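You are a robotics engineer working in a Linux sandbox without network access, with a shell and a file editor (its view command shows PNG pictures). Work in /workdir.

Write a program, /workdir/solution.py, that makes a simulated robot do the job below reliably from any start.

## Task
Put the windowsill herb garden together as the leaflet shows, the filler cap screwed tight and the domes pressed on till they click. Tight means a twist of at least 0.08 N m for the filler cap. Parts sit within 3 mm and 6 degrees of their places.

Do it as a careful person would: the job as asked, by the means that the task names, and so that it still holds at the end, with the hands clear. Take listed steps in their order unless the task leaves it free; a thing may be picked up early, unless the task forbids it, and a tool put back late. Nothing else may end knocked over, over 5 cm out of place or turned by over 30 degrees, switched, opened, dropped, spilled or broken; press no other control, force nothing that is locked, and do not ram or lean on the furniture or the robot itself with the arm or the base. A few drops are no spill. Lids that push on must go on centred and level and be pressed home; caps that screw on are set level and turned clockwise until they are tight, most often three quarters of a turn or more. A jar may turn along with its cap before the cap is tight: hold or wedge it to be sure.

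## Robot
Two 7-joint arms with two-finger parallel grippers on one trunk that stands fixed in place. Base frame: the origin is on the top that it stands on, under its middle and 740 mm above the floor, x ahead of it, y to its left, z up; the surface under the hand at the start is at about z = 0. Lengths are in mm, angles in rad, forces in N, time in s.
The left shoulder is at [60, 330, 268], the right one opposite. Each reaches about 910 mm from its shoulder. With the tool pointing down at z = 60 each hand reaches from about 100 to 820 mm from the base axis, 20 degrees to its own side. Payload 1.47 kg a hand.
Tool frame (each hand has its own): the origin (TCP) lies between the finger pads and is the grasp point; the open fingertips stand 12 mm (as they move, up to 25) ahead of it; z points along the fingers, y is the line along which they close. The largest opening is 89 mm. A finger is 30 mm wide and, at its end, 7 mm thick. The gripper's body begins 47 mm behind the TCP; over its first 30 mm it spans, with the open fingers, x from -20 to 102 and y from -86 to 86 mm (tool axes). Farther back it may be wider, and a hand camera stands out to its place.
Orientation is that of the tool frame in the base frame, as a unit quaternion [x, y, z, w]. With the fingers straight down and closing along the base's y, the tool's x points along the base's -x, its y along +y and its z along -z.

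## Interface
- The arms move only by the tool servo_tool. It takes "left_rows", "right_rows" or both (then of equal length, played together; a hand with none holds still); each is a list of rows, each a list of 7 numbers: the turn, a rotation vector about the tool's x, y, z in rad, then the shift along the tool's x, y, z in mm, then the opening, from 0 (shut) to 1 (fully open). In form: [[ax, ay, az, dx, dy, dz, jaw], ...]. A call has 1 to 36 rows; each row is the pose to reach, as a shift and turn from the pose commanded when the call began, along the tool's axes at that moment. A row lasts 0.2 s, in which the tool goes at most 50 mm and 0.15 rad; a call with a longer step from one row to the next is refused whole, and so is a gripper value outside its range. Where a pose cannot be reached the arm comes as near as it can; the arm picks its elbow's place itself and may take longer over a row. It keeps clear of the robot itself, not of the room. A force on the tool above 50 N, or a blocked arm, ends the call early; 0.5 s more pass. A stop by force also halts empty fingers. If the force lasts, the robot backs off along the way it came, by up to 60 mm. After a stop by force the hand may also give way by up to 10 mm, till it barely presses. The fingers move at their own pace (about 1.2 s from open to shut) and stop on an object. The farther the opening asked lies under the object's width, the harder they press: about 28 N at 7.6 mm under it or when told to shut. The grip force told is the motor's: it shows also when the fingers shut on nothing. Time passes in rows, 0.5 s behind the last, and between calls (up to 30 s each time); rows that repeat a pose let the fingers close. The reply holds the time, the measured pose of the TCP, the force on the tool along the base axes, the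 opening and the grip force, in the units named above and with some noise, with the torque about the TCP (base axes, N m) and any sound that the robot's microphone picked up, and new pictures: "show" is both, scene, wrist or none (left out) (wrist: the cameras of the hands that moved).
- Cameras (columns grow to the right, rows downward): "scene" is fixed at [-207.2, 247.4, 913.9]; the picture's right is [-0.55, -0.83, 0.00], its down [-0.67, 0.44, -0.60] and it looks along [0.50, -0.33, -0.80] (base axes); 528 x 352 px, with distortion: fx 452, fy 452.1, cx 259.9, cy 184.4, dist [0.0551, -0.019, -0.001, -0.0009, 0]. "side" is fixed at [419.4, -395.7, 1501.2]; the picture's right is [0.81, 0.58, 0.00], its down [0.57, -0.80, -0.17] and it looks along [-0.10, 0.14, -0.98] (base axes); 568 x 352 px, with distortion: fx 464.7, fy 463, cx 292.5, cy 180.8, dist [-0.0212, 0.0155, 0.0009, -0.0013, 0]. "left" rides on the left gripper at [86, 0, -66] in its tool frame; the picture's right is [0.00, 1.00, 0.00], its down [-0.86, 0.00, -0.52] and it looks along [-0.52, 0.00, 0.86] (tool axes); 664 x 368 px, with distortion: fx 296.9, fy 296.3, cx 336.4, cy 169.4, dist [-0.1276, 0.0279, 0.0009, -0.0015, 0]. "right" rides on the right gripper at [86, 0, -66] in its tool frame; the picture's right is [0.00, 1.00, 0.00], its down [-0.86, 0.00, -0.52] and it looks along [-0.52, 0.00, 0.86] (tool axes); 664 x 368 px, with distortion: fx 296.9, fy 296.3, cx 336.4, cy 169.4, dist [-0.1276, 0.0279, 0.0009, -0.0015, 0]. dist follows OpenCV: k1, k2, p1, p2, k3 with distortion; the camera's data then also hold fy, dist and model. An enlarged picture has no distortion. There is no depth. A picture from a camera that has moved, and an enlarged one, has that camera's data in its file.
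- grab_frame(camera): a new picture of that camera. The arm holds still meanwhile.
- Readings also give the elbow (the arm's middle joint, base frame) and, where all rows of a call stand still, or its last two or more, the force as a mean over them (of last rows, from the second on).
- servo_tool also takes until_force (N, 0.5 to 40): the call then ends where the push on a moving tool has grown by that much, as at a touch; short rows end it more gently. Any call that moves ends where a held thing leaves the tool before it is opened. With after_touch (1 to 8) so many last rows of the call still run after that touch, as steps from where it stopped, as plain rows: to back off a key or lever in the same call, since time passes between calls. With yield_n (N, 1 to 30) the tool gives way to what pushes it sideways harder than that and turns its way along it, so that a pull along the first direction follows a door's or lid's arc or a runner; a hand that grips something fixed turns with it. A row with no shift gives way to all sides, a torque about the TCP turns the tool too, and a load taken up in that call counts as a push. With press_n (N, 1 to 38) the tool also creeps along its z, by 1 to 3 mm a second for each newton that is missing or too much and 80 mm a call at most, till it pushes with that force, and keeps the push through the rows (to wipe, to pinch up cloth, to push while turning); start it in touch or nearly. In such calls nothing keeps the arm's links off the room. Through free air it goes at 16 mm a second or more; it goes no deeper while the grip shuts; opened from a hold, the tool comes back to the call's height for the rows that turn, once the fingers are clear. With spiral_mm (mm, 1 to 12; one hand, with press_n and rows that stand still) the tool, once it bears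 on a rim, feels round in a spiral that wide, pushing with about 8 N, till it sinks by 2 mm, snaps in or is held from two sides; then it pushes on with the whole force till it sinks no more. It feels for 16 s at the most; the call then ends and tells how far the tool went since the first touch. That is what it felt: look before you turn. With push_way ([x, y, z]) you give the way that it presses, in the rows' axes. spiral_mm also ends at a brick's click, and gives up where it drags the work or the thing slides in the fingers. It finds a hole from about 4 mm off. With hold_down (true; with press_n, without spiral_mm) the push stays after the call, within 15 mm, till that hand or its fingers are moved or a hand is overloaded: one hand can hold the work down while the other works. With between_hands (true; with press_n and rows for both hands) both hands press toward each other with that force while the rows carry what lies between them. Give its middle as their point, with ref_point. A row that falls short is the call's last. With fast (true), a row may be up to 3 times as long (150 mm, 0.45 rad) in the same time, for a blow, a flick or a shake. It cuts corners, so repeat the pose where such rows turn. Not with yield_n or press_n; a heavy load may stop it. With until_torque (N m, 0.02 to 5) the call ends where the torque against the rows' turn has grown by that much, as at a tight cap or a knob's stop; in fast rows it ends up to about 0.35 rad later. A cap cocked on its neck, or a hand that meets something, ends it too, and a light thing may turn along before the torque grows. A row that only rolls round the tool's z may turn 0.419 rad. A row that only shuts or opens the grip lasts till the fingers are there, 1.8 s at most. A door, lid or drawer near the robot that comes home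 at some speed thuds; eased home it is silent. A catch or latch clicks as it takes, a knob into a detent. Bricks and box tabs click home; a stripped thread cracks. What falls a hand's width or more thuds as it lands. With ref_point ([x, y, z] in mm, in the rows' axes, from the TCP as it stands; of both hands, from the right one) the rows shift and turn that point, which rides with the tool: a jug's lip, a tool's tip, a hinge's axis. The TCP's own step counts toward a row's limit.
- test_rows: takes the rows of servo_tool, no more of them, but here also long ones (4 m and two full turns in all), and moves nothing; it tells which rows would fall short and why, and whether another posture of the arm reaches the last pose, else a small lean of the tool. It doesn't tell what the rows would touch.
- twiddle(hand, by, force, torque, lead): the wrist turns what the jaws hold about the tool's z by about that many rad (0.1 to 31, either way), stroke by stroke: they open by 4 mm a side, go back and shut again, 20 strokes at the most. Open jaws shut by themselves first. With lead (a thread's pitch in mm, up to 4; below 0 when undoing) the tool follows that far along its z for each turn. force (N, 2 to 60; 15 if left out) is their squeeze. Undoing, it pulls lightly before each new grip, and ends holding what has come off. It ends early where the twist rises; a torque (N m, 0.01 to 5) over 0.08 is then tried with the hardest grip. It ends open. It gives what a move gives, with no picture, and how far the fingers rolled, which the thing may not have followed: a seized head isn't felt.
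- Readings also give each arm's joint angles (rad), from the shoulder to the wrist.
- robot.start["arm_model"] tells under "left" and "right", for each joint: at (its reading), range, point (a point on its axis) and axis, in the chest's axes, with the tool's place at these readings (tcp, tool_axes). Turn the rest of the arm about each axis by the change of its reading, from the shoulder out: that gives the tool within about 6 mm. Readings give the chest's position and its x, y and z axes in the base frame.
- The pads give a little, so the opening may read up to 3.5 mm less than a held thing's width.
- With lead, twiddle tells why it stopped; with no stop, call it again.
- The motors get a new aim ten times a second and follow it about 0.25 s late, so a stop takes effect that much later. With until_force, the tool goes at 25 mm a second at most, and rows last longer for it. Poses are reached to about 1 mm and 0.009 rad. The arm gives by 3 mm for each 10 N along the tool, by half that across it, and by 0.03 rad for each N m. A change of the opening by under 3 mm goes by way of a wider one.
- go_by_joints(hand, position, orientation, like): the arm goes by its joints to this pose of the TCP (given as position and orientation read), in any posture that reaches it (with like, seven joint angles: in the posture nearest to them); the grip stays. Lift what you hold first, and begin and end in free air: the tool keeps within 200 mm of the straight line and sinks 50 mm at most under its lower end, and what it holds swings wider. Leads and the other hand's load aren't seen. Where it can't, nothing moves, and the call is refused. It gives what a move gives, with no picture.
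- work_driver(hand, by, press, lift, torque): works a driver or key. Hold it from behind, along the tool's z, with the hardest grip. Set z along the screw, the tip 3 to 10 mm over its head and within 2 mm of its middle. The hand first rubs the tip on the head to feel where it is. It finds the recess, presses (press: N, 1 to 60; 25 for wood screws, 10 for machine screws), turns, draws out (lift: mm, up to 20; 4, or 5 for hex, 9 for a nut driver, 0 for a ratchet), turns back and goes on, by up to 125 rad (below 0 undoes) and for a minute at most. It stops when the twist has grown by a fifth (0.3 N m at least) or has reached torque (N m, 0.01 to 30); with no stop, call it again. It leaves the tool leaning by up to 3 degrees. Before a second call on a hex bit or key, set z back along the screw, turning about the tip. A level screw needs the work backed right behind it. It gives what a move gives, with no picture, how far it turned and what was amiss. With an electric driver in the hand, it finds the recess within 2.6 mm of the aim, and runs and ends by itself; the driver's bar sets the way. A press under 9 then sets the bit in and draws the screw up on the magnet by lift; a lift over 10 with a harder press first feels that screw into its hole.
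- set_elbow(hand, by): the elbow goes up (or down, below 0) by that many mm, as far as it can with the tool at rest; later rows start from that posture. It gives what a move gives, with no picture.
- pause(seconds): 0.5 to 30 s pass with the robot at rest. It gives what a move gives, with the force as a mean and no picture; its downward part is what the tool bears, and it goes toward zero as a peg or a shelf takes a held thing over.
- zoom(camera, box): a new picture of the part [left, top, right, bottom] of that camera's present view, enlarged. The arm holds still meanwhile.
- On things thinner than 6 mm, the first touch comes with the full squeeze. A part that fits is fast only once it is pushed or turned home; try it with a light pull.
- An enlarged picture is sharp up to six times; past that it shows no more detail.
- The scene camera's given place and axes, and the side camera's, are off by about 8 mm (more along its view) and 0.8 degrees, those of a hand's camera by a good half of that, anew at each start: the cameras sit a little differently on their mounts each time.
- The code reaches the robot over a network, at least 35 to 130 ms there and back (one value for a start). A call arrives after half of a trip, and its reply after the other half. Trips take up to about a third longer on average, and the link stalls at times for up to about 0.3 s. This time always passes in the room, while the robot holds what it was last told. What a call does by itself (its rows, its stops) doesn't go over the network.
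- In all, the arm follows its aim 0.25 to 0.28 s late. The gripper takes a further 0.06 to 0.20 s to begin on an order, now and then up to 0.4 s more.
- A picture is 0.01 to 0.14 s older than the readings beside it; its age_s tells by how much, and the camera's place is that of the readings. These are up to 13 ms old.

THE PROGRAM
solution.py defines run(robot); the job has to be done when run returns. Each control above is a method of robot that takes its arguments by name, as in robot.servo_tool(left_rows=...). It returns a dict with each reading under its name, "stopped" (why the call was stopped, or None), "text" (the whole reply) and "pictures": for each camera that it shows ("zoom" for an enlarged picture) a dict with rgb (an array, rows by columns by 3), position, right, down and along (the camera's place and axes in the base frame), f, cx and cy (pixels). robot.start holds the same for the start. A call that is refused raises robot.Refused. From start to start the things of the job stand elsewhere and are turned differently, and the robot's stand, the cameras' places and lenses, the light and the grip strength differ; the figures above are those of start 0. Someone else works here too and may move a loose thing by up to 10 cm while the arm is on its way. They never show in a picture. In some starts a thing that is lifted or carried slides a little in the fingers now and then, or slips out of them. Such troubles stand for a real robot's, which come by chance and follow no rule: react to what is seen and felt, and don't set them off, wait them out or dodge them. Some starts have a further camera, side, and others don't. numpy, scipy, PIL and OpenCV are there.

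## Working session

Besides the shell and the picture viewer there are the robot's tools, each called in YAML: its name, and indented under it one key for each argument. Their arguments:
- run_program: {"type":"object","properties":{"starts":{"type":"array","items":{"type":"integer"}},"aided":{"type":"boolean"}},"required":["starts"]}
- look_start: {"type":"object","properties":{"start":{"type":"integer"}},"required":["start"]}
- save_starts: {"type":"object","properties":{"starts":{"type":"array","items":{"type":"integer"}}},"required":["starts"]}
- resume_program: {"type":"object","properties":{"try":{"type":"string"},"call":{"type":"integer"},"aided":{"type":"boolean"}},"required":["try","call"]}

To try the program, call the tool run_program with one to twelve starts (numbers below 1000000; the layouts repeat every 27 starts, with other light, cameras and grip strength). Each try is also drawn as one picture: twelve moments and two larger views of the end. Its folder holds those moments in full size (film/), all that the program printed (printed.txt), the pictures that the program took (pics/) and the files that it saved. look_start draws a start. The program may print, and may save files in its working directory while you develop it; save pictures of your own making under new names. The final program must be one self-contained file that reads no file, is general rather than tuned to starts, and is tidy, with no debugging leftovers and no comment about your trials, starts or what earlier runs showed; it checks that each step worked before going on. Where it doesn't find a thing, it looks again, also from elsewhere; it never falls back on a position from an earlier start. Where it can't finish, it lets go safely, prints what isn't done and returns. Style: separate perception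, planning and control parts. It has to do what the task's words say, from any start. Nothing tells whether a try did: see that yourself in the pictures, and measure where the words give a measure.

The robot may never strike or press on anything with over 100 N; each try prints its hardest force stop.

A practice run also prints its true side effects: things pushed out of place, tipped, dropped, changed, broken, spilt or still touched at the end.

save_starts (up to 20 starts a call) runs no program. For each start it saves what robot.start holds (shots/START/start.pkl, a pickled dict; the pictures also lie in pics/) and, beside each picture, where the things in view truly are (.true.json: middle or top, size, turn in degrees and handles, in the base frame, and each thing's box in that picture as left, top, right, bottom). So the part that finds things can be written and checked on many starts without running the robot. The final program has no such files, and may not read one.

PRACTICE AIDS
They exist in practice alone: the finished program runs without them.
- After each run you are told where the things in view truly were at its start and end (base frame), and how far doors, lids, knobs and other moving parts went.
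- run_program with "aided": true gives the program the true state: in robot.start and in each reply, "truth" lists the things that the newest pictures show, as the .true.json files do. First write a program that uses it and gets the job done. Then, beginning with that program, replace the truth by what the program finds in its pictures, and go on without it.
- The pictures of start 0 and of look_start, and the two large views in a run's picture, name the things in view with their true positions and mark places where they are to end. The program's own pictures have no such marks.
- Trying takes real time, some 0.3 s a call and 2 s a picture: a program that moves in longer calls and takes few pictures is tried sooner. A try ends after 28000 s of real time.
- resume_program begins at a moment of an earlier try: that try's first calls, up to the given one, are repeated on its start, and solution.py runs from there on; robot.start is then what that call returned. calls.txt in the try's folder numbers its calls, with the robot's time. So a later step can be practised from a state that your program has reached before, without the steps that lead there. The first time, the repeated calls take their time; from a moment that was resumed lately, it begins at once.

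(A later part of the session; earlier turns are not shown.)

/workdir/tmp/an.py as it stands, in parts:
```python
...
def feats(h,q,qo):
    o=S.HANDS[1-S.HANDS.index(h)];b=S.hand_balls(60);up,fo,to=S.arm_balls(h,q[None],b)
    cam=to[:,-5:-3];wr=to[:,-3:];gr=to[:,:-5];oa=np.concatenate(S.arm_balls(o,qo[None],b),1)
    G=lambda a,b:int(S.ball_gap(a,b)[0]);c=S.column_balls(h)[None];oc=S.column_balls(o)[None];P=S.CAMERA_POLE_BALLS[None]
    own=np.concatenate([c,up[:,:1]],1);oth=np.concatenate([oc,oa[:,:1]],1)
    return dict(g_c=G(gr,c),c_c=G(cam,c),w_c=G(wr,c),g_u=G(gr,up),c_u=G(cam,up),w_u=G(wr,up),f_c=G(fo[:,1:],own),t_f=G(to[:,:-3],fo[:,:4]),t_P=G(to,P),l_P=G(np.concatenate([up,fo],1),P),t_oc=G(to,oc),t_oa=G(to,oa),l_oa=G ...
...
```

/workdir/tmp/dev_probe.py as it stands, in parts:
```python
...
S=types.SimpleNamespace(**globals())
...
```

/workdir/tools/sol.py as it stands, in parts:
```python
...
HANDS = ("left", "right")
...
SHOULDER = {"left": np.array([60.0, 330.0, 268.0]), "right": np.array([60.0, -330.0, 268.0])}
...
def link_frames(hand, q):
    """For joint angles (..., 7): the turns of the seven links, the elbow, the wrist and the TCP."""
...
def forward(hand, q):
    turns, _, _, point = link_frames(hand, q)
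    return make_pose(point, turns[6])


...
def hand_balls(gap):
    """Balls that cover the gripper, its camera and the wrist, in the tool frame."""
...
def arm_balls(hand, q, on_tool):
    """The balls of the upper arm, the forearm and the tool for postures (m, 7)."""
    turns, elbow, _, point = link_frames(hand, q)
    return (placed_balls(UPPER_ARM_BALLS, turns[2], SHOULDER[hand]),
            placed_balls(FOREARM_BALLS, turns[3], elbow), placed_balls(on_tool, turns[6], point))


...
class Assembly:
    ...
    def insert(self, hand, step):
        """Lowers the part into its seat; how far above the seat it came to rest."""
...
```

```bash
cd /workdir; cat > tmp/an2.py <<'E'
import sys;sys.path.insert(0,'tmp')
from an import *
rows=[]
for d in D:
    if d['kind']!='j' or (not d['ok'] and abs(d['q']-d['q0']).max()>.2): continue
    f=feats(d['hand'],d['q'],d['other']);T=S.forward(d['hand'],d['q']);_,e,w,p=S.link_frames(d['hand'],d['q'])
    if d['q'][3]>2.62 and f['t_oa']>60: rows.append((d['q'][3],'OK ' if d['ok'] else 'NO ',d['q'].round(2),int(p[2]),'wrist r',int(np.hypot(*(w-S.SHOULDER[d['hand']])[:2])),'z',int(w[2]),{k:v for k,v in f.items() if v<50 and k[:2] in('g_','w_','f_','c_')}))
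rows.sort(key=lambda r:r[0]);last=None
for r in rows:
    if last is None or abs(r[2]-last).max()>.01: print(*r[1:])
    last=r[2]
print()
out=[]
for d in D:
    if not d['ok'] and d['kind']=='j' and abs(d['q']-d['q0']).max()>.2: continue
    h=d['hand'];o=S.HANDS[1-S.HANDS.index(h)];f=feats(h,d['q'],d['other'])
    if f['t_oa']<46 and (d['kind']=='j'):
        up,fo,to=S.arm_balls(h,d['q'][None],S.hand_balls(60));oa=np.concatenate(S.arm_balls(o,d['other'][None],S.hand_balls(89)),1)[0]
        G=np.linalg.norm(to[0][:,None,:3]-oa[None,:,:3],axis=-1)-to[0][:,None,3]-oa[None,:,3];i,j=np.unravel_index(G.argmin(),G.shape)
        out.append((int(G.min()),d['ok'],int(i-len(G)),int(j),int(to[0][i,2])))
print(sorted(set(out)))
E
python3 tmp/an2.py | cut -c1-2500
```

```text
OK  [ 0.03 -0.8  -0.51  2.62  2.01 -0.54 -0.01] 290 wrist r 206 z 474 {}
OK  [ 1.48 -1.18  0.06  2.62  0.06  1.7   2.03] 301 wrist r 80 z 548 {'g_u': 31}
OK  [ 1.57 -1.18  0.02  2.62  0.02  1.7   2.1 ] 301 wrist r 78 z 548 {'g_u': 31}
OK  [ 0.09 -0.68 -0.28  2.62  1.62  0.05 -1.  ] 360 wrist r 210 z 469 {}
OK  [ 1.19 -0.95 -0.29  2.63  1.38  0.36  1.32] 479 wrist r 157 z 511 {}
OK  [-0.05 -0.92  0.32  2.63 -1.36  0.17 -0.9 ] 463 wrist r 165 z 505 {}
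OK  [-0.75 -0.45  0.48  2.63 -1.27 -0.07  0.19] 264 wrist r 253 z 406 {}
OK  [ 1.47 -0.87 -0.34  2.63  1.82 -0.35  0.93] 374 wrist r 179 z 493 {}
OK  [ 0.07 -1.2   0.63  2.63  1.63 -0.18  0.38] 564 wrist r 177 z 495 {}
OK  [ 1.3  -0.75  0.03  2.64  0.02  1.26 -0.15] 239 wrist r 188 z 486 {}
OK  [ 1.8  -0.79 -0.17  2.64  1.74 -0.15 -1.35] 392 wrist r 183 z 489 {}
OK  [ 1.23 -1.06 -0.09  2.64  0.73  1.01  1.15] 410 wrist r 116 z 529 {}
OK  [ 1.39 -0.83 -0.04  2.64 -0.03  1.33  0.  ] 251 wrist r 170 z 497 {}
OK  [-0.35 -0.99  0.07  2.64 -0.75  0.86 -0.56] 410 wrist r 132 z 521 {}
OK  [-1.42 -0.48  1.05  2.64 -2.57 -0.84  1.95] 113 wrist r 270 z 359 {}
OK  [ 0.94 -0.8  -0.43  2.65  2.07 -0.36  1.46] 300 wrist r 198 z 472 {}
OK  [-0.47 -0.71  0.45  2.65  0.25  1.18  1.42] 207 wrist r 214 z 455 {}
OK  [ 0.55 -0.4   0.8   2.65 -2.75 -0.82 -2.77] 123 wrist r 265 z 369 {}
OK  [ 0.25 -0.54  1.02  2.65 -2.54 -0.89 -2.02] 121 wrist r 265 z 368 {}
OK  [-0.18 -0.64 -0.57  2.65  2.1  -0.46 -0.83] 219 wrist r 231 z 431 {}
OK  [-0.28 -0.63 -0.46  2.65  1.78 -0.38  0.6 ] 273 wrist r 226 z 438 {}
OK  [-0.65 -1.06 -0.17  2.65 -0.15  1.54 -0.23] 276 wrist r 121 z 523 {}
OK  [-0.46 -0.89  0.38  2.66 -1.31  0.12  0.94] 430 wrist r 176 z 487 {}
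OK  [ 0.21 -0.81 -0.15  2.66 -0.13  1.29 -0.94] 239 wrist r 177 z 486 {}
OK  [ 0.33 -0.58  0.94  2.66 -2.56 -0.94  2.02] 132 wrist r 257 z 379 {}
OK  [ 0.59 -0.88 -0.33  2.66  1.34  0.12 -0.61] 428 wrist r 174 z 487 {}
OK  [ 0.98 -0.93 -0.25  2.66  1.4   0.31  0.26] 457 wrist r 156 z 500 {}
OK  [ 0.93 -0.87  0.06  2.67  0.05  1.34  2.55] 248 wrist r 161 z 495 {}
OK  [ 0.69 -0.65 -0.57  2.67  2.76 -1.08  1.59] 181 wrist r 228 z 428 {'g_c': 43, 'g_u': 16, 'c_u': 25}
OK  [-1.69 -0.51  1.03  2.67 -2.55 -0.85 -1.2 ] 112 wrist r 263 z 358 {'c_u': 47}
OK  [-0.69 -0.95 -0.13  2.67  0.94  0.57  0.55] 435 wrist r 144 z 506 {}
OK  [-0.16 -0.65  0.79  2.67 -2.62 -1.03  2.08] 157 wrist r 242 z 404 {}
OK  [ 0.75 -0.68 -0.6   2.67  2.73 -1.09  1.64] 181 wrist r 226 z 428 {'g_c': 43, 'g_u': 15, 'c_u': 24, 'w_u': 49}
OK  [-0.46 -0.59 -0.86  2.67  2.6  -0.95 -0.68] 138 wrist r 250 z 385 {'g_u': 38}
OK  [-2.57 -0.61  0.85  2.68 -2.59 -0.97  1.05] 142 wrist r 248 z 389 {'g_u': 37}
OK  [ 1.27 -0.85  0.03  2.68  0.02  1.31  1.79] 240 wrist r 166 z 487 {}
OK  [ 0.72 -0.81 -0.4   2.68  2.08 -0.39 -0.62] 289 wrist r 191 z 465 {}
NO  [-0.02 -0.64  0.8   2.68 -2.61 -1.01  2.13] 151 wrist r 241 z 398 {}
OK  [ 0.22 -1.07  0.12  2.68  0.1   1.52 -0.4 ] 269 wrist r 116 z 516 {}
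OK  [ 0.87 -0.7  -0.55  2.69  2.76 -1.11  1.27] 185 wrist r 217 z 432 {'c_c': 18, 'g_u': 16, 'c_u': -12, 'w_u': 43}
OK  [-1.25 -0.65  0.84  2.69 -2.58 -1.01  1.95] 147 wrist r 241 z 394 {}
OK  [-0.16 -0.92  0.04  2.69  0.03  1.37 -0.27] 248 wrist r 150 z 495 {}
OK  [ 1.92 -0.97 -0.01  2.69 -0.01  1.42 -1.88] 255 wrist r 138 z 502 {}
OK  [ 0.07 -0.56  0.76  2.69 -2.53 -0.86  2.18] 138 wrist r 244 z 388 {}
OK  [ 0.44 -0.55  0.36  2.69 -1.28 -0.87  1.16] 373 wrist r 228 z 415 {}
OK  [ 1.57 -0.75  0.83  2.69 -1.55 -0.04 -0.46] 252 wrist r 234 z 406 {}
OK  [ 2.12 -0.54 -0.9   2.69  2.6  -0.88  1.95] 122 wrist r 251 z 369 {'g_u': 44}
OK  [ 0.21 -0.62  0.84  2.69 -2.59 -0.97  1.58] 140 wrist r 243 z 387 {'g_u': 42}
OK  [ 1.12 -1.01  0.03  2.69  0.03  1.45  0.52] 258 wrist r 130 z 505 {}
OK  [-1.49 -1.15  0.35  2.7   0.32  1.57  2.4 ] 259 wrist r 128 z 506 {'c_u': 22}
OK  [ 1.47 -0.88 -0.01  2.7  -0.01  1.32  1.72] 239 wrist r 159 z 486 {}
OK  [ 2.59 -0.7  -0.65  2.7   2.68 -1.08 -1.58] 171 wrist r 224 z 418 {'g_c': 49, 'g_u': 18, 'w_u': 45}
OK  [ 1.16 -0.96 -0.16  2.7   0.68  0.78 -1.21] 373 wrist r 146 z 494 {}
OK  [-0.52 -0.64 -0.78  2.7   2.61 -1.    0.6 ] 148 wrist r 237 z 395 {'c_c': 10, 'c_u': -2}
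OK  [ 0.47 -0.69 -0.55  2.7   2.75 -1.08 -1.51] 178 wrist r 218 z 425 {'g_c': 34, 'g_u': 6, 'w_u': 40}
OK  [ 1.53 -0.97 -0.02  2.7  -0.01  1.41 -0.  ] 251 wrist r 139 z 498 {}
OK  [ 0.72 -0.59  0.    2.71  0.02 -0.92  0.07] 590 wrist r 213 z 429 {}
OK  [ 1.18 -0.45  0.02  2.71  0.01  0.88  0.6 ] 150 wrist r 234 z 397 {}
OK  [ 1.95 -0.9  -0.04  2.71 -0.03  1.33 -1.27] 239 wrist r 154 z 486 {}
OK  [-1.55 -1.03  0.28  2.71  0.24  1.45 -0.75] 249 wrist r 139 z 495 {}
OK  [-0.29 -1.03  0.03  2.71  2.15 -0.67  1.17] 372 wrist r 126 z 501 {}
OK  [ 2.18 -0.56 -0.88  2.72  2.59 -0.89  0.75] 122 wrist r 244 z 369 {'c_c': 18, 'c_u': 15}
OK  [ 1.   -0.63 -0.36  2.72  1.33 -0.97 -1.01] 383 wrist r 212 z 423 {}
OK  [ 1.1  -0.94  0.01  2.72  0.01  1.36  2.47] 241 wrist r 144 z 487 {}
OK  [-0.02 -0.82  0.64  2.72 -1.93 -0.31  1.42] 246 wrist r 207 z 430 {}
OK  [ 0.09 -0.63  0.61  2.72 -2.53 -0.85  1.88] 152 wrist r 225 z 403 {}
NO  [ 0.03 -0.6   0.79  2.72 -2.62 -0.93  2.33] 134 wrist r 237 z 381 {'w_u': 45}
OK  [ 0.04 -0.85 -0.66  2.72  2.63 -1.2   1.8 ] 184 wrist r 205 z 431 {'g_c': 36, 'c_c': 38, 'g_u': 6, 'c_u': 8, 'w_u': 41}
OK  [ 0.03 -0.9   0.06  2.72  0.06  1.32 -0.  ] 233 wrist r 154 z 480 {}
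OK  [ 0.48 -0.74  0.95  2.72 -2.45 -1.02 -1.65] 131 wrist r 237 z 378 {'c_c': 47, 'g_u': 49, 'c_u': 37}
OK  [ 1.04 -0.75  0.34  2.72  0.25  1.15  2.7 ] 197 wrist r 194 z 444 {}
OK  [ 0.59 -0.73  0.32  2.73 -1.38  0.17  0.06] 332 wrist r 195 z 442 {}
OK  [-1.19 -0.78  0.42  2.73 -1.28  0.14  2.1 ] 343 wrist r 194 z 443 {}
OK  [ 1.13 -0.98  0.04  2.73  0.03  1.39 -1.58] 243 wrist r 136 z 490 {}
OK  [-1.34 -0.67  0.58  2.73 -2.54 -0.95  1.76] 162 wrist r 217 z 410 {'g_u': 46, 'w_u': 49}
OK  [-0.71 -1.16 -0.27  2.73 -0.25  1.55 -1.65] 253 wrist r 115 z 500 {'g_u': 37}
OK  [-0.59 -1.   -0.05  2.73 -0.05  1.41 -0.07] 244 wrist r 133 z 491 {}
OK  [ 0.11 -0.78 -0.39  2.73  1.81 -0.16  0.93] 295 wrist r 192 z 442 {}
OK  [ 1.28 -0.68 -0.71  2.73  2.64 -1.01 -2.1 ] 151 wrist r 224 z 397 {'g_u': 36, 'w_u': 39}
OK  [ 0.81 -1.06  0.    2.74  0.    1.47 -1.58] 251 wrist r 118 z 498 {'g_u': 40}
OK  [-1.75 -1.14  0.25  2.74  0.22  1.54  2.62] 253 wrist r 114 z 499 {'c_u': 7}
OK  [ 1.68 -1.1   0.02  2.74  0.01  1.51 -1.8 ] 255 wrist r 108 z 502 {'g_u': 33}
OK  [ 1.72 -1.03  0.01  2.74  0.01  1.44 -1.81] 247 wrist r 125 z 494 {'g_u': 47}
OK  [ 1.56 -0.99 -0.03  2.74 -0.03  1.39 -1.27] 241 wrist r 135 z 488 {}
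OK  [ 0.31 -1.05  0.03  2.74  0.02  1.45 -0.08] 248 wrist r 121 z 495 {}
OK  [ 1.52 -1.06  0.01  2.74  0.01  1.46 -0.98] 249 wrist r 119 z 496 {}
OK  [ 1.83 -0.94 -0.02  2.74 -0.02  1.34  1.28] 233 wrist r 144 z 480 {}
OK  [-0.12 -0.98 -0.49  2.74  1.97 -0.47  1.61] 290 wrist r 170 z 459 {}
OK  [-0.52 -0.96 -0.13  2.74 -0.11  1.35 -2.62] 233 wrist r 144 z 480 {'c_u': 39}
OK  [ 2.1  -0.5  -0.82  2.74  2.64 -0.82 -0.07] 111 wrist r 239 z 358 {'g_u': 39, 'c_u': 47, 'w_u': 42}
OK  [-0.96 -0.58  0.79  2.75 -2.62 -0.9   2.1 ] 125 wrist r 233 z 372 {'g_u': 43, 'w_u': 40}
OK  [ 1.65 -0.49 -0.4   2.75  1.33  0.04 -0.8 ] 223 wrist r 226 z 385 {}
OK  [ 0.46 -0.8   0.24  2.75 -2.11 -0.67 -2.95] 263 wrist r 179 z 450 {}
OK  [-1.26 -1.11  0.47  2.75  0.57  1.38  0.22] 237 wrist r 149 z 474 {}
OK  [-0.21 -1.01  0.43  2.75 -1.29  0.37  1.3 ] 419 wrist r 158 z 468 {}
OK  [ 1.61 -0.92 -0.09  2.75  1.1   0.27 -1.94] 411 wrist r 150 z 474 {}
OK  [ 2.23 -0.52 -0.84  2.75  2.62 -0.83 -1.58] 111 wrist r 238 z 357 {'g_u': 39, 'w_u': 42}
OK  [ 1.24 -0.5  -0.01  2.75 -0.01  0.89 -1.5 ] 148 wrist r 220 z 395 {}
OK  [ 2.   -0.79 -0.61  2.75  2.67 -1.13  1.58] 172 wrist r 204 z 419 {'g_c': 36, 'c_c': 19, 'g_u': 3, 'c_u': -5, 'w_u': 30}
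OK  [ 2.64 -0.9  -0.61  2.75  2.65 -1.24 -1.88] 188 wrist r 191 z 435 {'g_u': 9, 'w_u': 32}
OK  [-1.08 -0.7   0.21  2.75 -0.47  1.58 -0.17] 218 wrist r 194 z 430 {}
OK  [ 0.27 -0.99  1.05  2.76 -2.63 -0.23  1.09] 183 wrist r 229 z 375 {}
OK  [ 0.8  -1.1  -0.08  2.76 -0.07  1.49 -0.02] 248 wrist r 111 z 494 {}
OK  [ 1.67 -0.83 -0.59  2.76  2.67 -1.17  1.65] 179 wrist r 197 z 426 {'g_c': 29, 'c_c': 19, 'g_u': -2, 'c_u': -8, 'w_u': 28}
OK  [-1.12 -0.9   0.01  2.76  0.01  1.29  2.25] 221 wrist r 152 z 468 {}
OK  [ 0.46 -0.99 -0.51  2.76  1.94 -0.52  1.17] 278 wrist r 170 z 453 {}
OK  [ 1.37 -1.01 -0.31  2.76  1.34  0.24 -0.22] 421 wrist r 146 z 472 {}
OK  [ 1.43 -1.17 -0.02  2.76 -0.02  1.55 -2.55] 253 wrist r 94 z 500 {'g_u': 47, 'c_u': 12}
OK  [-0.28 -1.12 -0.33  2.76  1.31  0.26  1.42] 457 wrist r 129 z 482 {}
NO  [ 0.88 -0.69  0.87  2.77 -2.51 -0.96 -0.98] 125 wrist r 227 z 372 {'c_c': 6, 'g_u': 48, 'c_u': 5, 'w_u': 41}
NO  [-0.5  -0.6   0.69  2.77 -2.67 -0.91  2.25] 131 wrist r 224 z 378 {'g_u': 33, 'w_u': 30}
OK  [-1.48 -0.94  0.06  2.77  0.05  1.31 -1.  ] 223 wrist r 146 z 470 {}
OK  [-1.45 -0.94  0.03  2.77  0.03  1.31 -0.97] 223 wrist r 146 z 470 {}
OK  [ 0.34 -0.95  0.01  2.77  0.01  1.32 -2.7 ] 225 wrist r 143 z 471 {'c_u': 40}
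OK  [-0.48 -0.62  0.65  2.77 -2.52 -0.79  2.15] 131 wrist r 220 z 383 {'w_u': 45}
OK  [ 0.35 -0.86 -0.04  2.77 -0.02  1.23  1.06] 211 wrist r 160 z 458 {}
OK  [ 2.07 -1.24  0.01  2.77  0.01  1.61  2.55] 257 wrist r 78 z 503 {'g_u': 33, 'c_u': 2}
OK  [ 0.34 -0.72  0.54  2.77 -2.57 -0.89  1.21] 156 wrist r 204 z 409 {'g_u': 28, 'w_u': 37}
OK  [-1.7  -1.17  0.36  2.77  0.33  1.52  0.08] 235 wrist r 125 z 482 {}
OK  [ 0.71 -1.23  0.02  2.77  0.02  1.6  -2.02] 255 wrist r 82 z 502 {'g_u': 12, 'c_u': 47}
OK  [ 1.52 -1.06  0.    2.77  0.    1.43 -0.45] 238 wrist r 120 z 485 {}
OK  [-0.26 -0.92  0.1   2.77  0.09  1.28  0.07] 217 wrist r 151 z 464 {}
OK  [-1.54 -1.19  0.04  2.77  0.03  1.56  1.27] 251 wrist r 91 z 498 {'g_u': 16}
NO  [-1.81 -0.88  0.54  2.77 -2.56 -1.11  1.25] 182 wrist r 185 z 432 {'g_c': 45, 'g_u': 8, 'w_u': 32}
OK  [ 2.24 -1.22  0.57  2.78 -0.44  1.31  0.15] 336 wrist r 151 z 463 {}
OK  [-0.41 -1.2   0.21  2.78 -0.65  1.04  1.17] 373 wrist r 101 z 493 {}
OK  [ 0.77 -0.56 -0.7   2.78  2.68 -0.86  1.65] 121 wrist r 225 z 368 {'g_c': 39, 'g_u': 20, 'c_u': 44, 'w_u': 29}
NO  [ 0.02 -0.66  0.64  2.78 -2.68 -0.98  2.02] 143 wrist r 214 z 390 {'g_c': 48, 'g_u': 21, 'w_u': 25}
OK  [ 1.28 -0.9  -0.03  2.78 -0.03  1.26 -2.17] 215 wrist r 153 z 461 {}
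OK  [-1.57 -1.04  0.11  2.78  0.1   1.41 -1.42] 233 wrist r 125 z 480 {'g_u': 46}
OK  [ 1.15 -0.89  0.02  2.78  0.02  1.25  0.45] 213 wrist r 154 z 460 {}
OK  [-0.13 -1.09 -0.02  2.78 -0.02  1.45  0.9 ] 238 wrist r 114 z 485 {'g_u': 49}
NO  [-1.47 -0.69  0.65  2.78 -2.67 -0.99  1.72] 145 wrist r 212 z 391 {'g_c': 39, 'g_u': 12, 'w_u': 24}
OK  [-1.66 -0.88  0.51  2.78 -2.43 -1.01  1.15] 184 wrist r 182 z 431 {'g_u': 31, 'w_u': 41}
OK  [-0.45 -1.25 -0.17  2.78  0.65  0.99  1.23] 389 wrist r 86 z 496 {}
OK  [-1.69 -1.34  0.08  2.78  0.08  1.69 -0.38] 258 wrist r 61 z 504 {'g_u': 30}
OK  [-0.66 -0.84 -0.57  2.79  2.69 -1.15  1.95] 173 wrist r 191 z 420 {'g_c': 9, 'c_c': 39, 'g_u': -16, 'c_u': 13, 'w_u': 20}
OK  [ 0.81 -1.08 -0.35  2.79  1.29  0.18  0.48] 430 wrist r 136 z 470 {}
OK  [ 1.36 -1.04 -0.03  2.79 -0.02  1.39  2.1 ] 230 wrist r 124 z 477 {}
OK  [ 1.91 -1.17 -0.01  2.79 -0.01  1.52  1.65] 244 wrist r 96 z 491 {'g_u': 17}
OK  [-0.   -1.21 -0.14  2.79 -0.13  1.55 -2.7 ] 244 wrist r 94 z 491 {'c_c': 46, 'c_u': -9}
OK  [ 0.69 -0.81 -0.27  2.79  1.39  0.04  1.75] 330 wrist r 175 z 435 {}
OK  [ 1.68 -1.34 -0.    2.79 -0.    1.69  1.05] 256 wrist r 56 z 503 {'g_c': 36, 'g_u': -6}
NO  [ 0.31 -0.76  0.54  2.79 -2.64 -0.99  1.35] 158 wrist r 196 z 409 {'g_c': 36, 'g_u': 5, 'w_u': 23}
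OK  [ 0.25 -1.18 -0.38  2.79 -0.35  1.5  -2.7 ] 227 wrist r 126 z 474 {'c_c': 48, 'c_u': 0}
OK  [ 0.09 -0.9  -0.03  2.79 -0.02  1.25 -0.7 ] 209 wrist r 152 z 455 {}
OK  [ 0.89 -0.58 -0.64  2.8   2.7  -0.88  1.27] 125 wrist r 217 z 372 {'g_c': 40, 'c_c': 14, 'g_u': 18, 'c_u': 10, 'w_u': 21}
OK  [ 1.72 -0.86 -0.35  2.8   1.32  0.1   0.23] 341 wrist r 171 z 437 {}
OK  [ 1.53 -1.05  0.01  2.8   0.01  1.39 -2.25] 228 wrist r 123 z 475 {}
NO  [ 0.58 -0.66  0.61  2.8  -2.69 -0.96 -1.58] 139 wrist r 209 z 386 {'g_c': 29, 'c_c': 26, 'g_u': 3, 'c_u': 15, 'w_u': 18}
OK  [ 0.51 -0.69  0.57  2.8  -2.57 -0.84 -1.51] 139 wrist r 205 z 392 {'c_c': 44, 'g_u': 31, 'c_u': 36, 'w_u': 31}
OK  [-0.21 -1.13  0.01  2.8   0.01  1.47 -2.47] 237 wrist r 105 z 484 {'g_u': 49, 'c_u': 23}
OK  [-1.78 -1.35  0.01  2.8   0.01  1.69  0.15] 254 wrist r 55 z 501 {'g_u': 30}
OK  [-0.06 -0.89 -0.43  2.8   2.01 -0.53  1.38] 245 wrist r 172 z 434 {}
OK  [-0.6  -1.38 -0.01  2.8  -0.01  1.72  1.05] 255 wrist r 49 z 502 {'g_c': 29, 'g_u': -12}
OK  [ 0.04 -0.94  0.    2.8   0.    1.28 -0.49] 212 wrist r 144 z 458 {}
OK  [ 1.08 -0.95  0.    2.8   0.    1.29 -2.17] 213 wrist r 141 z 460 {}
OK  [ 0.48 -0.56 -0.65  2.8   2.7  -0.85 -1.5 ] 118 wrist r 218 z 365 {'g_c': 30, 'g_u': 12, 'w_u': 20}
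NO  [ 0.52 -0.76  0.59  2.8  -2.51 -0.93  1.22] 150 wrist r 198 z 401 {'g_u': 23, 'w_u': 31}
OK  [-0.72 -1.26  0.02  2.81  0.02  1.6   0.9 ] 247 wrist r 76 z 494 {'g_u': 13}
OK  [-1.66 -1.22  0.18  2.81  0.17  1.55 -0.68] 239 wrist r 94 z 486 {'g_u': 48}
OK  [-0.3  -0.77  0.35  2.81 -1.33  0.17  1.31] 301 wrist r 182 z 420 {}
OK  [ 0.26 -0.77  0.41  2.81 -2.06 -0.37 -1.24] 218 wrist r 186 z 416 {}
OK  [-0.39 -1.37  0.01  2.81  0.01  1.7  -0.83] 252 wrist r 52 z 499 {'g_c': 36, 'g_u': -1}
OK  [ 1.21 -1.04 -0.39  2.81  0.79 -0.34 -0.  ] 471 wrist r 147 z 453 {}
OK  [ 2.54 -0.74 -0.58  2.81  2.69 -1.03 -1.35] 149 wrist r 198 z 396 {'g_c': 18, 'g_u': -10, 'w_u': 13}
OK  [ 1.17 -1.18 -0.19  2.81  0.63  0.88 -0.21] 368 wrist r 103 z 480 {}
OK  [-0.05 -0.88  0.21  2.82 -1.43  0.22 -0.9 ] 346 wrist r 160 z 440 {}
OK  [ 0.53 -0.94 -0.29  2.82  1.34  0.09  0.81] 366 wrist r 153 z 445 {}
OK  [ 1.64 -0.94  0.01  2.82  0.01  1.26 -2.1 ] 205 wrist r 145 z 452 {}
OK  [ 1.57 -1.26  0.02  2.82  0.02  1.58  2.1 ] 241 wrist r 78 z 488 {'g_u': 10, 'c_u': 29}
OK  [-0.09 -1.33 -0.01  2.82 -0.01  1.65 -2.55] 246 wrist r 62 z 493 {'c_c': 43, 'g_u': 16, 'c_u': -14}
OK  [-0.64 -1.41  0.    2.82  0.    1.73  0.23] 250 wrist r 45 z 497 {'g_c': 44, 'g_u': 17}
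OK  [ 0.42 -1.15 -0.03  2.82 -0.02  1.47  1.95] 230 wrist r 102 z 477 {'g_u': 25}
OK  [ 0.87 -0.67  0.73  2.83 -2.47 -0.88 -1.01] 121 wrist r 209 z 369 {'c_c': 13, 'g_u': 44, 'c_u': 16, 'w_u': 31}
OK  [-0.36 -0.98  0.01  2.83 -0.81  0.81 -0.56] 313 wrist r 135 z 457 {}
OK  [ 1.44 -1.42 -0.42  2.83  0.34  1.39 -1.83] 326 wrist r 103 z 475 {'g_u': 47}
OK  [ 0.23 -0.94  0.28  2.83 -1.29  0.33  1.65] 359 wrist r 152 z 442 {}
OK  [-1.58 -1.34  0.19  2.83  0.15  1.58  0.5 ] 244 wrist r 75 z 486 {'g_u': 24}
OK  [-0.3  -0.9  -0.03  2.83 -0.03  1.21  2.4 ] 195 wrist r 150 z 442 {}
OK  [ 1.13 -0.99 -0.15  2.83  0.67  0.72  0.24] 318 wrist r 136 z 453 {}
OK  [-0.66 -1.09 -0.2   2.83 -0.18  1.39 -0.23] 216 wrist r 121 z 463 {}
OK  [ 1.37 -0.49  0.05  2.84  0.04  0.8  -2.7 ] 120 wrist r 206 z 367 {}
OK  [ 1.99 -1.15  0.02  2.84  0.02  1.46 -0.08] 226 wrist r 102 z 473 {}
OK  [ 1.08 -1.01 -0.3   2.84  1.33  0.05  0.07] 378 wrist r 142 z 447 {}
OK  [ 1.   -1.07  0.06  2.84 -1.02  0.31 -0.3 ] 411 wrist r 119 z 463 {}
OK  [ 0.5  -0.86  0.48  2.84 -2.39 -0.89  1.08] 170 wrist r 175 z 414 {'g_u': 32, 'w_u': 34}
OK  [ 1.53 -1.28 -0.02  2.84 -0.02  1.58 -0.9 ] 236 wrist r 75 z 483 {'g_u': 9}
OK  [ 1.35 -0.87 -0.2   2.84  0.39  0.32 -1.23] 326 wrist r 158 z 431 {}
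OK  [ 1.38 -0.97 -0.42  2.84  1.31  0.4  -0.15] 351 wrist r 157 z 432 {}
OK  [-0.16 -0.99  0.07  2.84  0.06  1.28  0.15] 203 wrist r 135 z 450 {}
OK  [-0.1  -0.95  0.01  2.85  0.01  1.24  0.38] 197 wrist r 141 z 444 {}
OK  [ 0.61 -1.14  0.02  2.85  0.02  1.43 -0.08] 220 wrist r 105 z 467 {}
OK  [ 1.76 -1.04 -0.04  2.85 -0.03  1.33 -0.3 ] 209 wrist r 124 z 455 {}
OK  [ 0.75 -1.29 -0.01  2.85 -0.    1.58  2.47] 233 wrist r 74 z 480 {'c_c': 47, 'g_u': 20, 'c_u': -3}
OK  [-1.53 -1.26  0.09  2.85  0.08  1.55  1.58] 230 wrist r 84 z 476 {'g_c': 43, 'g_u': 2}
OK  [ 1.22 -0.59 -0.02  2.85 -0.01  0.87  1.12] 134 wrist r 194 z 380 {}
OK  [ 1.32 -0.5  -0.07  2.86 -0.05  0.79 -2.1 ] 116 wrist r 202 z 363 {}
OK  [ 0.44 -0.89 -0.    2.86 -0.    1.17 -1.88] 185 wrist r 151 z 432 {}
OK  [-0.09 -0.81  0.14  2.86 -1.39  0.14  1.47] 302 wrist r 164 z 417 {}
OK  [-0.31 -0.86  0.27  2.86 -1.36 -0.09  0.29] 319 wrist r 161 z 421 {}
OK  [ 0.74 -0.8  -0.29  2.86  1.34  0.04 -1.44] 290 wrist r 170 z 410 {}
OK  [ 1.7  -1.28  0.01  2.86  0.01  1.56 -0.3 ] 228 wrist r 77 z 475 {'g_u': 37}
OK  [ 0.65 -1.09 -0.28  2.87  1.36  0.24  1.39] 391 wrist r 127 z 448 {}
OK  [ 1.01 -0.97  0.15  2.87 -1.18  0.18 -1.09] 364 wrist r 139 z 439 {}
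OK  [ 1.63 -1.04  0.01  2.87  0.01  1.32 -0.98] 203 wrist r 124 z 450 {}
OK  [-0.45 -0.91 -0.03  2.87 -0.02  1.18 -0.83] 185 wrist r 147 z 432 {}
OK  [ 1.74 -1.24  0.01  2.87  0.    1.52  2.48] 224 wrist r 86 z 471 {'c_c': 48, 'g_u': 31, 'c_u': 2}
OK  [ 1.39 -0.85 -0.42  2.87  1.31  0.19  0.33] 291 wrist r 169 z 408 {}
OK  [ 1.22 -1.   -0.35  2.87 -0.3   1.26 -2.78] 186 wrist r 144 z 433 {'c_u': 21}
OK  [-1.67 -1.1   0.21  2.87  0.19  1.37 -0.83] 205 wrist r 119 z 452 {}
OK  [ 1.36 -1.35  0.01  2.87  0.01  1.62  1.05] 230 wrist r 63 z 477 {'g_c': 33, 'g_u': -7}
OK  [-0.32 -1.11 -0.02  2.87 -0.01  1.38  0.9 ] 209 wrist r 112 z 455 {'g_u': 46}
OK  [ 1.35 -1.2  -0.01  2.87 -0.01  1.47  1.12] 218 wrist r 94 z 465 {'g_u': 20}
OK  [ 1.49 -0.71  0.    2.87  0.    0.98 -2.48] 150 wrist r 176 z 397 {}
OK  [-0.31 -1.38  0.01  2.88  0.01  1.65 -0.38] 231 wrist r 57 z 478 {'g_u': 19}
OK  [-1.54 -0.97  0.21  2.88  0.18  1.23 -2.47] 186 wrist r 141 z 433 {}
OK  [-1.81 -0.9   0.02  2.88  0.02  1.16 -0.15] 179 wrist r 147 z 425 {}
OK  [-1.42 -1.02  0.15  2.88  0.13  1.27  2.47] 191 wrist r 131 z 438 {'c_u': 30}
OK  [-0.07 -1.2   0.02  2.89  0.02  1.45 -0.98] 212 wrist r 95 z 459 {'g_u': 27}
OK  [-0.23 -1.18 -0.03  2.89 -0.03  1.44  1.42] 210 wrist r 98 z 457 {'g_c': 49, 'g_u': 17}
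OK  [ 0.86 -0.91  0.04  2.89  0.03  1.16  2.62] 175 wrist r 146 z 422 {'c_u': 44}
OK  [ 0.83 -1.02 -0.04  2.89 -0.03  1.27  2.02] 190 wrist r 127 z 437 {'f_c': 49}
OK  [ 0.58 -1.26 -0.4   2.9   1.23 -0.44 -0.8 ] 419 wrist r 113 z 443 {'f_c': 46}
OK  [-0.19 -0.9   0.03  2.9   0.02  1.13 -2.25] 170 wrist r 147 z 416 {'f_c': 46}
OK  [-1.04 -0.87 -0.02  2.91 -0.02  1.1  -1.5 ] 164 wrist r 151 z 411 {'f_c': 46}
OK  [ 1.83 -1.09  0.04  2.91  0.03  1.33 -1.5 ] 194 wrist r 114 z 440 {'g_u': 35, 'f_c': 45}
OK  [ 0.6  -1.37  0.    2.91  0.    1.6   0.45] 218 wrist r 63 z 465 {'g_u': 16, 'f_c': 45}
OK  [ 1.74 -1.03  0.01  2.91  0.01  1.27 -1.8 ] 186 wrist r 124 z 433 {'g_u': 48, 'f_c': 45}
OK  [ 0.63 -0.93  0.06  2.91  0.06  1.17  1.85] 173 wrist r 141 z 419 {'f_c': 45}
OK  [ 0.32 -1.05  0.03  2.91  0.02  1.28 -0.08] 188 wrist r 121 z 435 {'f_c': 44}
NO  [ 0.77 -0.98  0.4   2.91 -2.41 -0.94  0.12] 170 wrist r 148 z 411 {'g_c': 40, 'g_u': 6, 'w_u': 10, 'f_c': 44}
OK  [ 1.29 -0.96 -0.03  2.92 -0.03  1.18 -2.62] 174 wrist r 136 z 421 {'c_u': 35, 'f_c': 43}
OK  [-1.44 -0.89  0.04  2.92  0.04  1.11 -0.97] 163 wrist r 146 z 410 {'f_c': 42}
OK  [-1.74 -1.1   0.04  2.92  0.03  1.31  0.45] 189 wrist r 114 z 436 {'f_c': 41}
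OK  [-0.46 -1.11 -0.01  2.92 -0.01  1.33  2.02] 191 wrist r 111 z 438 {'g_u': 39, 'f_c': 41}
OK  [-0.8  -1.47 -0.18  2.93 -0.18  1.68  2.55] 215 wrist r 57 z 462 {'g_c': 23, 'c_c': 34, 'g_u': -11, 'c_u': -10, 'w_u': 41, 'f_c': 41}
NO  [-1.57 -1.47  0.17  2.93  0.17  1.68  0.52] 215 wrist r 56 z 462 {'g_c': 26, 'g_u': -8, 'w_u': 41, 'f_c': 40}
OK  [ 0.88 -0.96 -0.04  2.93 -0.04  1.17  2.77] 171 wrist r 135 z 417 {'c_u': 30, 'f_c': 40}
OK  [ 0.68 -1.21 -0.01  2.93 -0.01  1.42  2.1 ] 199 wrist r 94 z 445 {'g_u': 24, 'c_u': 39, 'f_c': 39}
OK  [ 1.72 -1.17  0.    2.93  0.    1.38 -0.15] 195 wrist r 101 z 442 {'f_c': 39}
OK  [ 1.18 -0.99  0.    2.93  0.    1.2   1.58] 173 wrist r 131 z 420 {'f_c': 39}
OK  [ 0.61 -1.06  0.02  2.93  0.02  1.27 -2.47] 182 wrist r 120 z 429 {'c_u': 32, 'f_c': 39}
OK  [-0.62 -1.44 -0.02  2.93 -0.02  1.65 -0.3 ] 214 wrist r 51 z 461 {'g_c': 45, 'g_u': 8, 'w_u': 41, 'f_c': 38}
OK  [ 1.55 -0.89  0.02  2.94  0.01  1.1  -1.58] 159 wrist r 144 z 405 {'f_c': 38}
OK  [-0.07 -1.31 -0.02  2.94 -0.02  1.52  1.05] 205 wrist r 76 z 452 {'g_c': 36, 'g_u': 6, 'f_c': 37}
OK  [ 0.45 -1.16  0.15  2.94 -2.01 -0.77  0.69] 288 wrist r 107 z 436 {'w_u': 36, 'f_c': 37}
OK  [ 1.57 -0.97 -0.    2.94 -0.    1.17  0.45] 167 wrist r 134 z 414 {'f_c': 36}
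OK  [ 0.66 -1.43 -0.02  2.94 -0.02  1.63 -0.23] 211 wrist r 55 z 458 {'g_u': 11, 'w_u': 41, 'f_c': 36}
OK  [-1.53 -1.08  0.22  2.94  0.21  1.27 -1.5 ] 175 wrist r 122 z 422 {'g_u': 44, 'f_c': 35}
OK  [ 0.3  -1.29 -0.    2.94 -0.    1.49  1.35] 201 wrist r 80 z 448 {'g_c': 30, 'g_u': 1, 'f_c': 35}
OK  [-1.68 -1.14  0.02  2.95  0.02  1.34  0.45] 187 wrist r 106 z 434 {'g_u': 48, 'f_c': 35}
OK  [ 0.62 -1.08  0.01  2.95  0.01  1.28  2.4 ] 179 wrist r 116 z 426 {'c_u': 32, 'f_c': 34}
OK  [ 1.18 -1.22  0.01  2.95  0.01  1.41  1.12] 193 wrist r 93 z 440 {'g_c': 46, 'g_u': 21, 'f_c': 34}
OK  [ 1.07 -1.29 -0.01  2.95 -0.01  1.48 -0.45] 199 wrist r 81 z 445 {'g_u': 27, 'f_c': 34}
OK  [ 1.03 -0.78  0.23  2.95 -2.37 -0.13 -0.13] 171 wrist r 160 z 379 {'w_u': 10, 'f_c': 34}
OK  [-0.78 -1.22 -0.07  2.95 -0.07  1.41  1.72] 192 wrist r 93 z 439 {'g_c': 38, 'g_u': 14, 'f_c': 34}
OK  [-1.56 -1.34  0.15  2.95  0.14  1.53  2.25] 200 wrist r 76 z 447 {'g_c': 46, 'c_c': 31, 'g_u': 13, 'c_u': -6, 'w_u': 49, 'f_c': 33}
OK  [ 1.36 -0.84 -0.04  2.95 -0.04  1.03 -0.75] 144 wrist r 150 z 391 {'f_c': 33}
OK  [ 0.75 -1.04  0.33  2.95 -2.32 -0.9  -0.02] 181 wrist r 132 z 410 {'g_c': 49, 'g_u': 12, 'w_u': 9, 'f_c': 32}
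OK  [ 1.52 -1.06  0.02  2.96  0.02  1.24  2.25] 173 wrist r 119 z 420 {'g_u': 49, 'c_u': 47, 'f_c': 32}
OK  [ 0.69 -1.2   0.    2.96  0.    1.38 -0.83] 188 wrist r 96 z 435 {'g_u': 29, 'f_c': 31}
OK  [ 1.41 -0.81 -0.01  2.96 -0.01  0.99 -2.55] 138 wrist r 152 z 385 {'f_c': 31}
OK  [ 1.22 -0.83  0.07  2.96 -1.15  0.39 -1.06] 241 wrist r 150 z 386 {'f_c': 30}
OK  [-1.63 -1.16 -0.1   2.97 -0.09  1.34 -2.85] 181 wrist r 104 z 428 {'c_c': 18, 'c_u': -10, 'f_c': 30}
OK  [-1.7  -1.43  0.18  2.97  0.18  1.61 -0.45] 201 wrist r 64 z 447 {'g_u': 14, 'w_u': 38, 'f_c': 29}
OK  [-0.52 -1.19  0.15  2.97  0.14  1.36  2.85] 181 wrist r 101 z 428 {'c_c': 14, 'c_u': -15, 'f_c': 29}
OK  [ 1.57 -1.33 -0.55  2.97  0.37  1.21 -1.95] 275 wrist r 119 z 415 {'f_c': 28}
OK  [-0.49 -1.39 -0.01  2.97  0.15  1.44  1.29] 211 wrist r 65 z 445 {'g_c': 38, 'g_u': 9, 'f_c': 27}
OK  [ 1.29 -0.66  0.01  2.97  0.01  0.83  1.8 ] 110 wrist r 166 z 356 {'f_c': 27}
OK  [ 0.3  -0.84 -0.    2.98 -0.    1.01  2.7 ] 138 wrist r 147 z 385 {'f_c': 27}
OK  [ 0.05 -0.83  0.74  2.98 -2.44  0.34 -1.24] 207 wrist r 170 z 347 {'w_c': 48, 'w_u': 12, 'f_c': 27}
OK  [-1.59 -1.13  0.34  2.98  0.32  1.29 -1.05] 165 wrist r 120 z 412 {'g_u': 48, 'f_c': 26}
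OK  [-2.01 -1.03  0.3   2.98  0.28  1.19  2.85] 156 wrist r 130 z 403 {'c_c': 33, 'c_u': 15, 'f_c': 26}
OK  [ 0.87 -1.14 -0.29  2.98  0.71  0.39 -0.89] 330 wrist r 116 z 413 {'f_c': 25}
OK  [ 1.36 -1.12  0.04  2.98  0.04  1.28  2.1 ] 172 wrist r 109 z 418 {'g_u': 36, 'c_u': 49, 'f_c': 25}
OK  [-0.85 -1.2   0.01  2.98  0.01  1.36 -2.62] 179 wrist r 97 z 426 {'c_c': 28, 'g_u': 36, 'c_u': 0, 'f_c': 24}
NO  [-0.62 -1.42  0.01  2.99  0.01  1.58  1.28] 196 wrist r 60 z 443 {'g_c': 10, 'g_u': -15, 'w_u': 36, 'f_c': 24}
OK  [ 1.01 -1.24  0.01  2.99  0.01  1.39 -1.42] 181 wrist r 90 z 427 {'g_c': 35, 'g_u': 14, 'f_c': 23}
OK  [-1.73 -1.23 -0.01  2.99 -0.01  1.38 -1.28] 178 wrist r 92 z 425 {'g_c': 39, 'g_u': 17, 'f_c': 22}
OK  [ 0.89 -1.37 -0.03  3.   -0.03  1.51  0.23] 187 wrist r 70 z 434 {'g_u': 21, 'w_u': 39, 'f_c': 20}
OK  [-1.27 -0.84  0.03  3.    0.03  0.98 -0.45] 130 wrist r 144 z 376 {'f_c': 20}
OK  [-0.81 -1.37 -0.04  3.   -0.04  1.51  1.95] 187 wrist r 70 z 434 {'g_c': 19, 'g_u': -3, 'c_u': 35, 'w_u': 39, 'f_c': 19}
OK  [ 0.36 -1.04 -0.    3.   -0.    1.18 -0.86] 155 wrist r 119 z 402 {'f_c': 19}
OK  [ 1.41 -0.83 -0.04  3.   -0.03  0.97 -0.23] 127 wrist r 145 z 374 {'f_c': 19}
OK  [ 1.97 -1.24 -0.02  3.   -0.02  1.38 -1.28] 176 wrist r 90 z 423 {'g_c': 36, 'g_u': 14, 'f_c': 19}
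OK  [ 0.86 -0.94  0.05  3.    0.05  1.08  1.2 ] 142 wrist r 132 z 388 {'f_c': 19}
OK  [-1.67 -1.22  0.03  3.01  0.03  1.36 -0.9 ] 173 wrist r 94 z 420 {'g_u': 24, 'f_c': 18}
OK  [ 0.39 -0.83  0.02  3.01  0.01  0.96 -1.88] 125 wrist r 144 z 372 {'f_c': 17}
OK  [ 1.99 -1.16  0.02  3.01  0.02  1.29 -0.08] 166 wrist r 102 z 413 {'f_c': 17}
OK  [ 0.62 -1.14  0.03  3.02  0.02  1.26 -0.07] 160 wrist r 105 z 407 {'f_c': 14}
OK  [ 1.3  -0.82  0.03  3.02  0.03  0.93 -1.8 ] 118 wrist r 143 z 365 {'f_c': 13}
OK  [ 1.3  -0.91 -0.01  3.03 -0.01  1.03  1.12] 130 wrist r 133 z 377 {'f_c': 12}
OK  [ 0.84 -0.93 -0.04  3.03 -0.04  1.05 -0.52] 132 wrist r 131 z 379 {'f_c': 12}
OK  [ 0.66 -0.82  0.04  3.04  0.04  0.92  1.88] 113 wrist r 141 z 359 {'f_c': 8}
OK  [ 0.84 -0.6   0.12  3.06 -2.31 -0.54 -1.13] 97 wrist r 154 z 322 {'c_c': 32, 'w_c': 32, 'g_u': 35, 'w_u': -14, 'f_c': 3}
OK  [ 1.16 -1.02 -0.18  3.06  0.2   1.21 -0.97] 136 wrist r 120 z 377 {'g_u': 39, 'f_c': 3}
OK  [ 1.38 -0.66  0.17  3.06 -0.3   1.21 -0.4 ] 89 wrist r 151 z 330 {'g_c': 39, 'g_u': 46, 'f_c': 3}

[(10, True, -5, 0, 196), (15, False, -7, 0, 254), (15, False, -7, 0, 290), (15, True, -19, 0, 249), (15, True, -18, 0, 278), (17, False, -18, 0, 291), (17, True, -18, 0, 262), (18, False, -7, 0, 278), (18, True, -5, 3, 470), (19, True, -1, 3, 455), (22, True, -5, 0, 281), (23, True, -18, 0, 221), (24, False, -1, 1, 361), (24, True, -19, 0, 257), (24, True, -18, 0, 266), (25, True, -1, 1, 366), (26, True, -5, 0, 227), (27, True, -7, 0, 274), (27, True, -1, 2, 394), (28, False, -5, 0, 320), (28, False, -5, 2, 417), (29, True, -8, 0, 268), (31, True, -18, 0, 243), (31, True, -18, 0, 279), (31, True, -7, 0, 255), (31, True, -7, 1, 351), (33, True, -6, 0, 267), (34, False, -7, 1, 341), (34, True, -18, 0, 224), (36, False, -5, 1,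 375), (37, True, -5, 1, 307), (38, True, -7, 0, 298), (39, True, -8, 0, 268), (40, True, -1, 1, 353), (41, True, -5, 0, 229), (42, True, -7, 0, 227), (42, True, -1, 1, 370), (43, False, -18, 0, 307), (43, True, -18, 4, 534), (43, True, -1, 2, 398), (43, True, -1, 3, 443), (45, True, -1, 3, 500), (45, True, -1, 3, 509)]
```

```bash
cd /workdir
cat > tmp/an3.py <<'E'
import sys;sys.path.insert(0,'tmp')
from an import *
b=S.hand_balls(60);rows=[]
for d in D:
    if d['kind']!='j' or (not d['ok'] and abs(d['q']-d['q0']).max()>.2): continue
    h=d['hand'];o=S.HANDS[1-S.HANDS.index(h)];f=feats(h,d['q'],d['other'])
    if f['t_P']<35 and not d['ok']: continue
    up,fo,to=S.arm_balls(h,d['q'][None],b)
    for who,q,B in((h,d['q'],to[0]),(o,d['other'],np.vstack([to[0],fo[0]]))):
        if (who==o)!=(f['t_oa']<70): continue
        T=S.link_frames(who,q)[0];m=np.array([1,-1 if who=='left' else 1,1])
        rows.append((who==o,d['ok'],who,[(B[:,:3]-S.SHOULDER[who])@T[k] for k in(0,1)],B[:,3],m))
for other in(False,True):
  R=[r for r in rows if r[0]==other];ok=np.array([r[1] for r in R]);res=[]
  for mirror in(0,1):
    for k in(0,1):
      for y in range(-90,91,15):
        for z in range(-60,181,30):
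          for x in(-30,0,30):
            g=np.array([(np.linalg.norm(r[3][k]*(r[5] if mirror else 1)-[x,y,z],axis=1)-r[4]).min() for r in R])
            th=np.percentile(g[~ok],90);res.append((int((g[ok]<th).sum()),mirror,k,x,y,z,int(th)))
  print('other' if other else 'own',(~ok).sum(),ok.sum(),sorted(res)[:6])
E
python3 tmp/an3.py
```

```text
own 17 534 [(18, 1, 0, 30, 75, 150, 50), (19, 1, 0, 30, 75, 120, 49), (20, 1, 0, 0, 60, 150, 76), (21, 1, 0, -30, 45, -30, 109), (21, 1, 0, 0, 60, 120, 76), (21, 1, 1, 30, 45, 0, 76)]
other 16 70 [(1, 1, 0, 0, 15, 90, 107), (1, 1, 1, 0, 90, 120, 46), (2, 1, 0, -30, 90, 150, 40), (2, 1, 0, 0, 30, 90, 98), (2, 1, 1, 0, 75, 150, 52), (2, 1, 1, 0, 90, 150, 41)]
```

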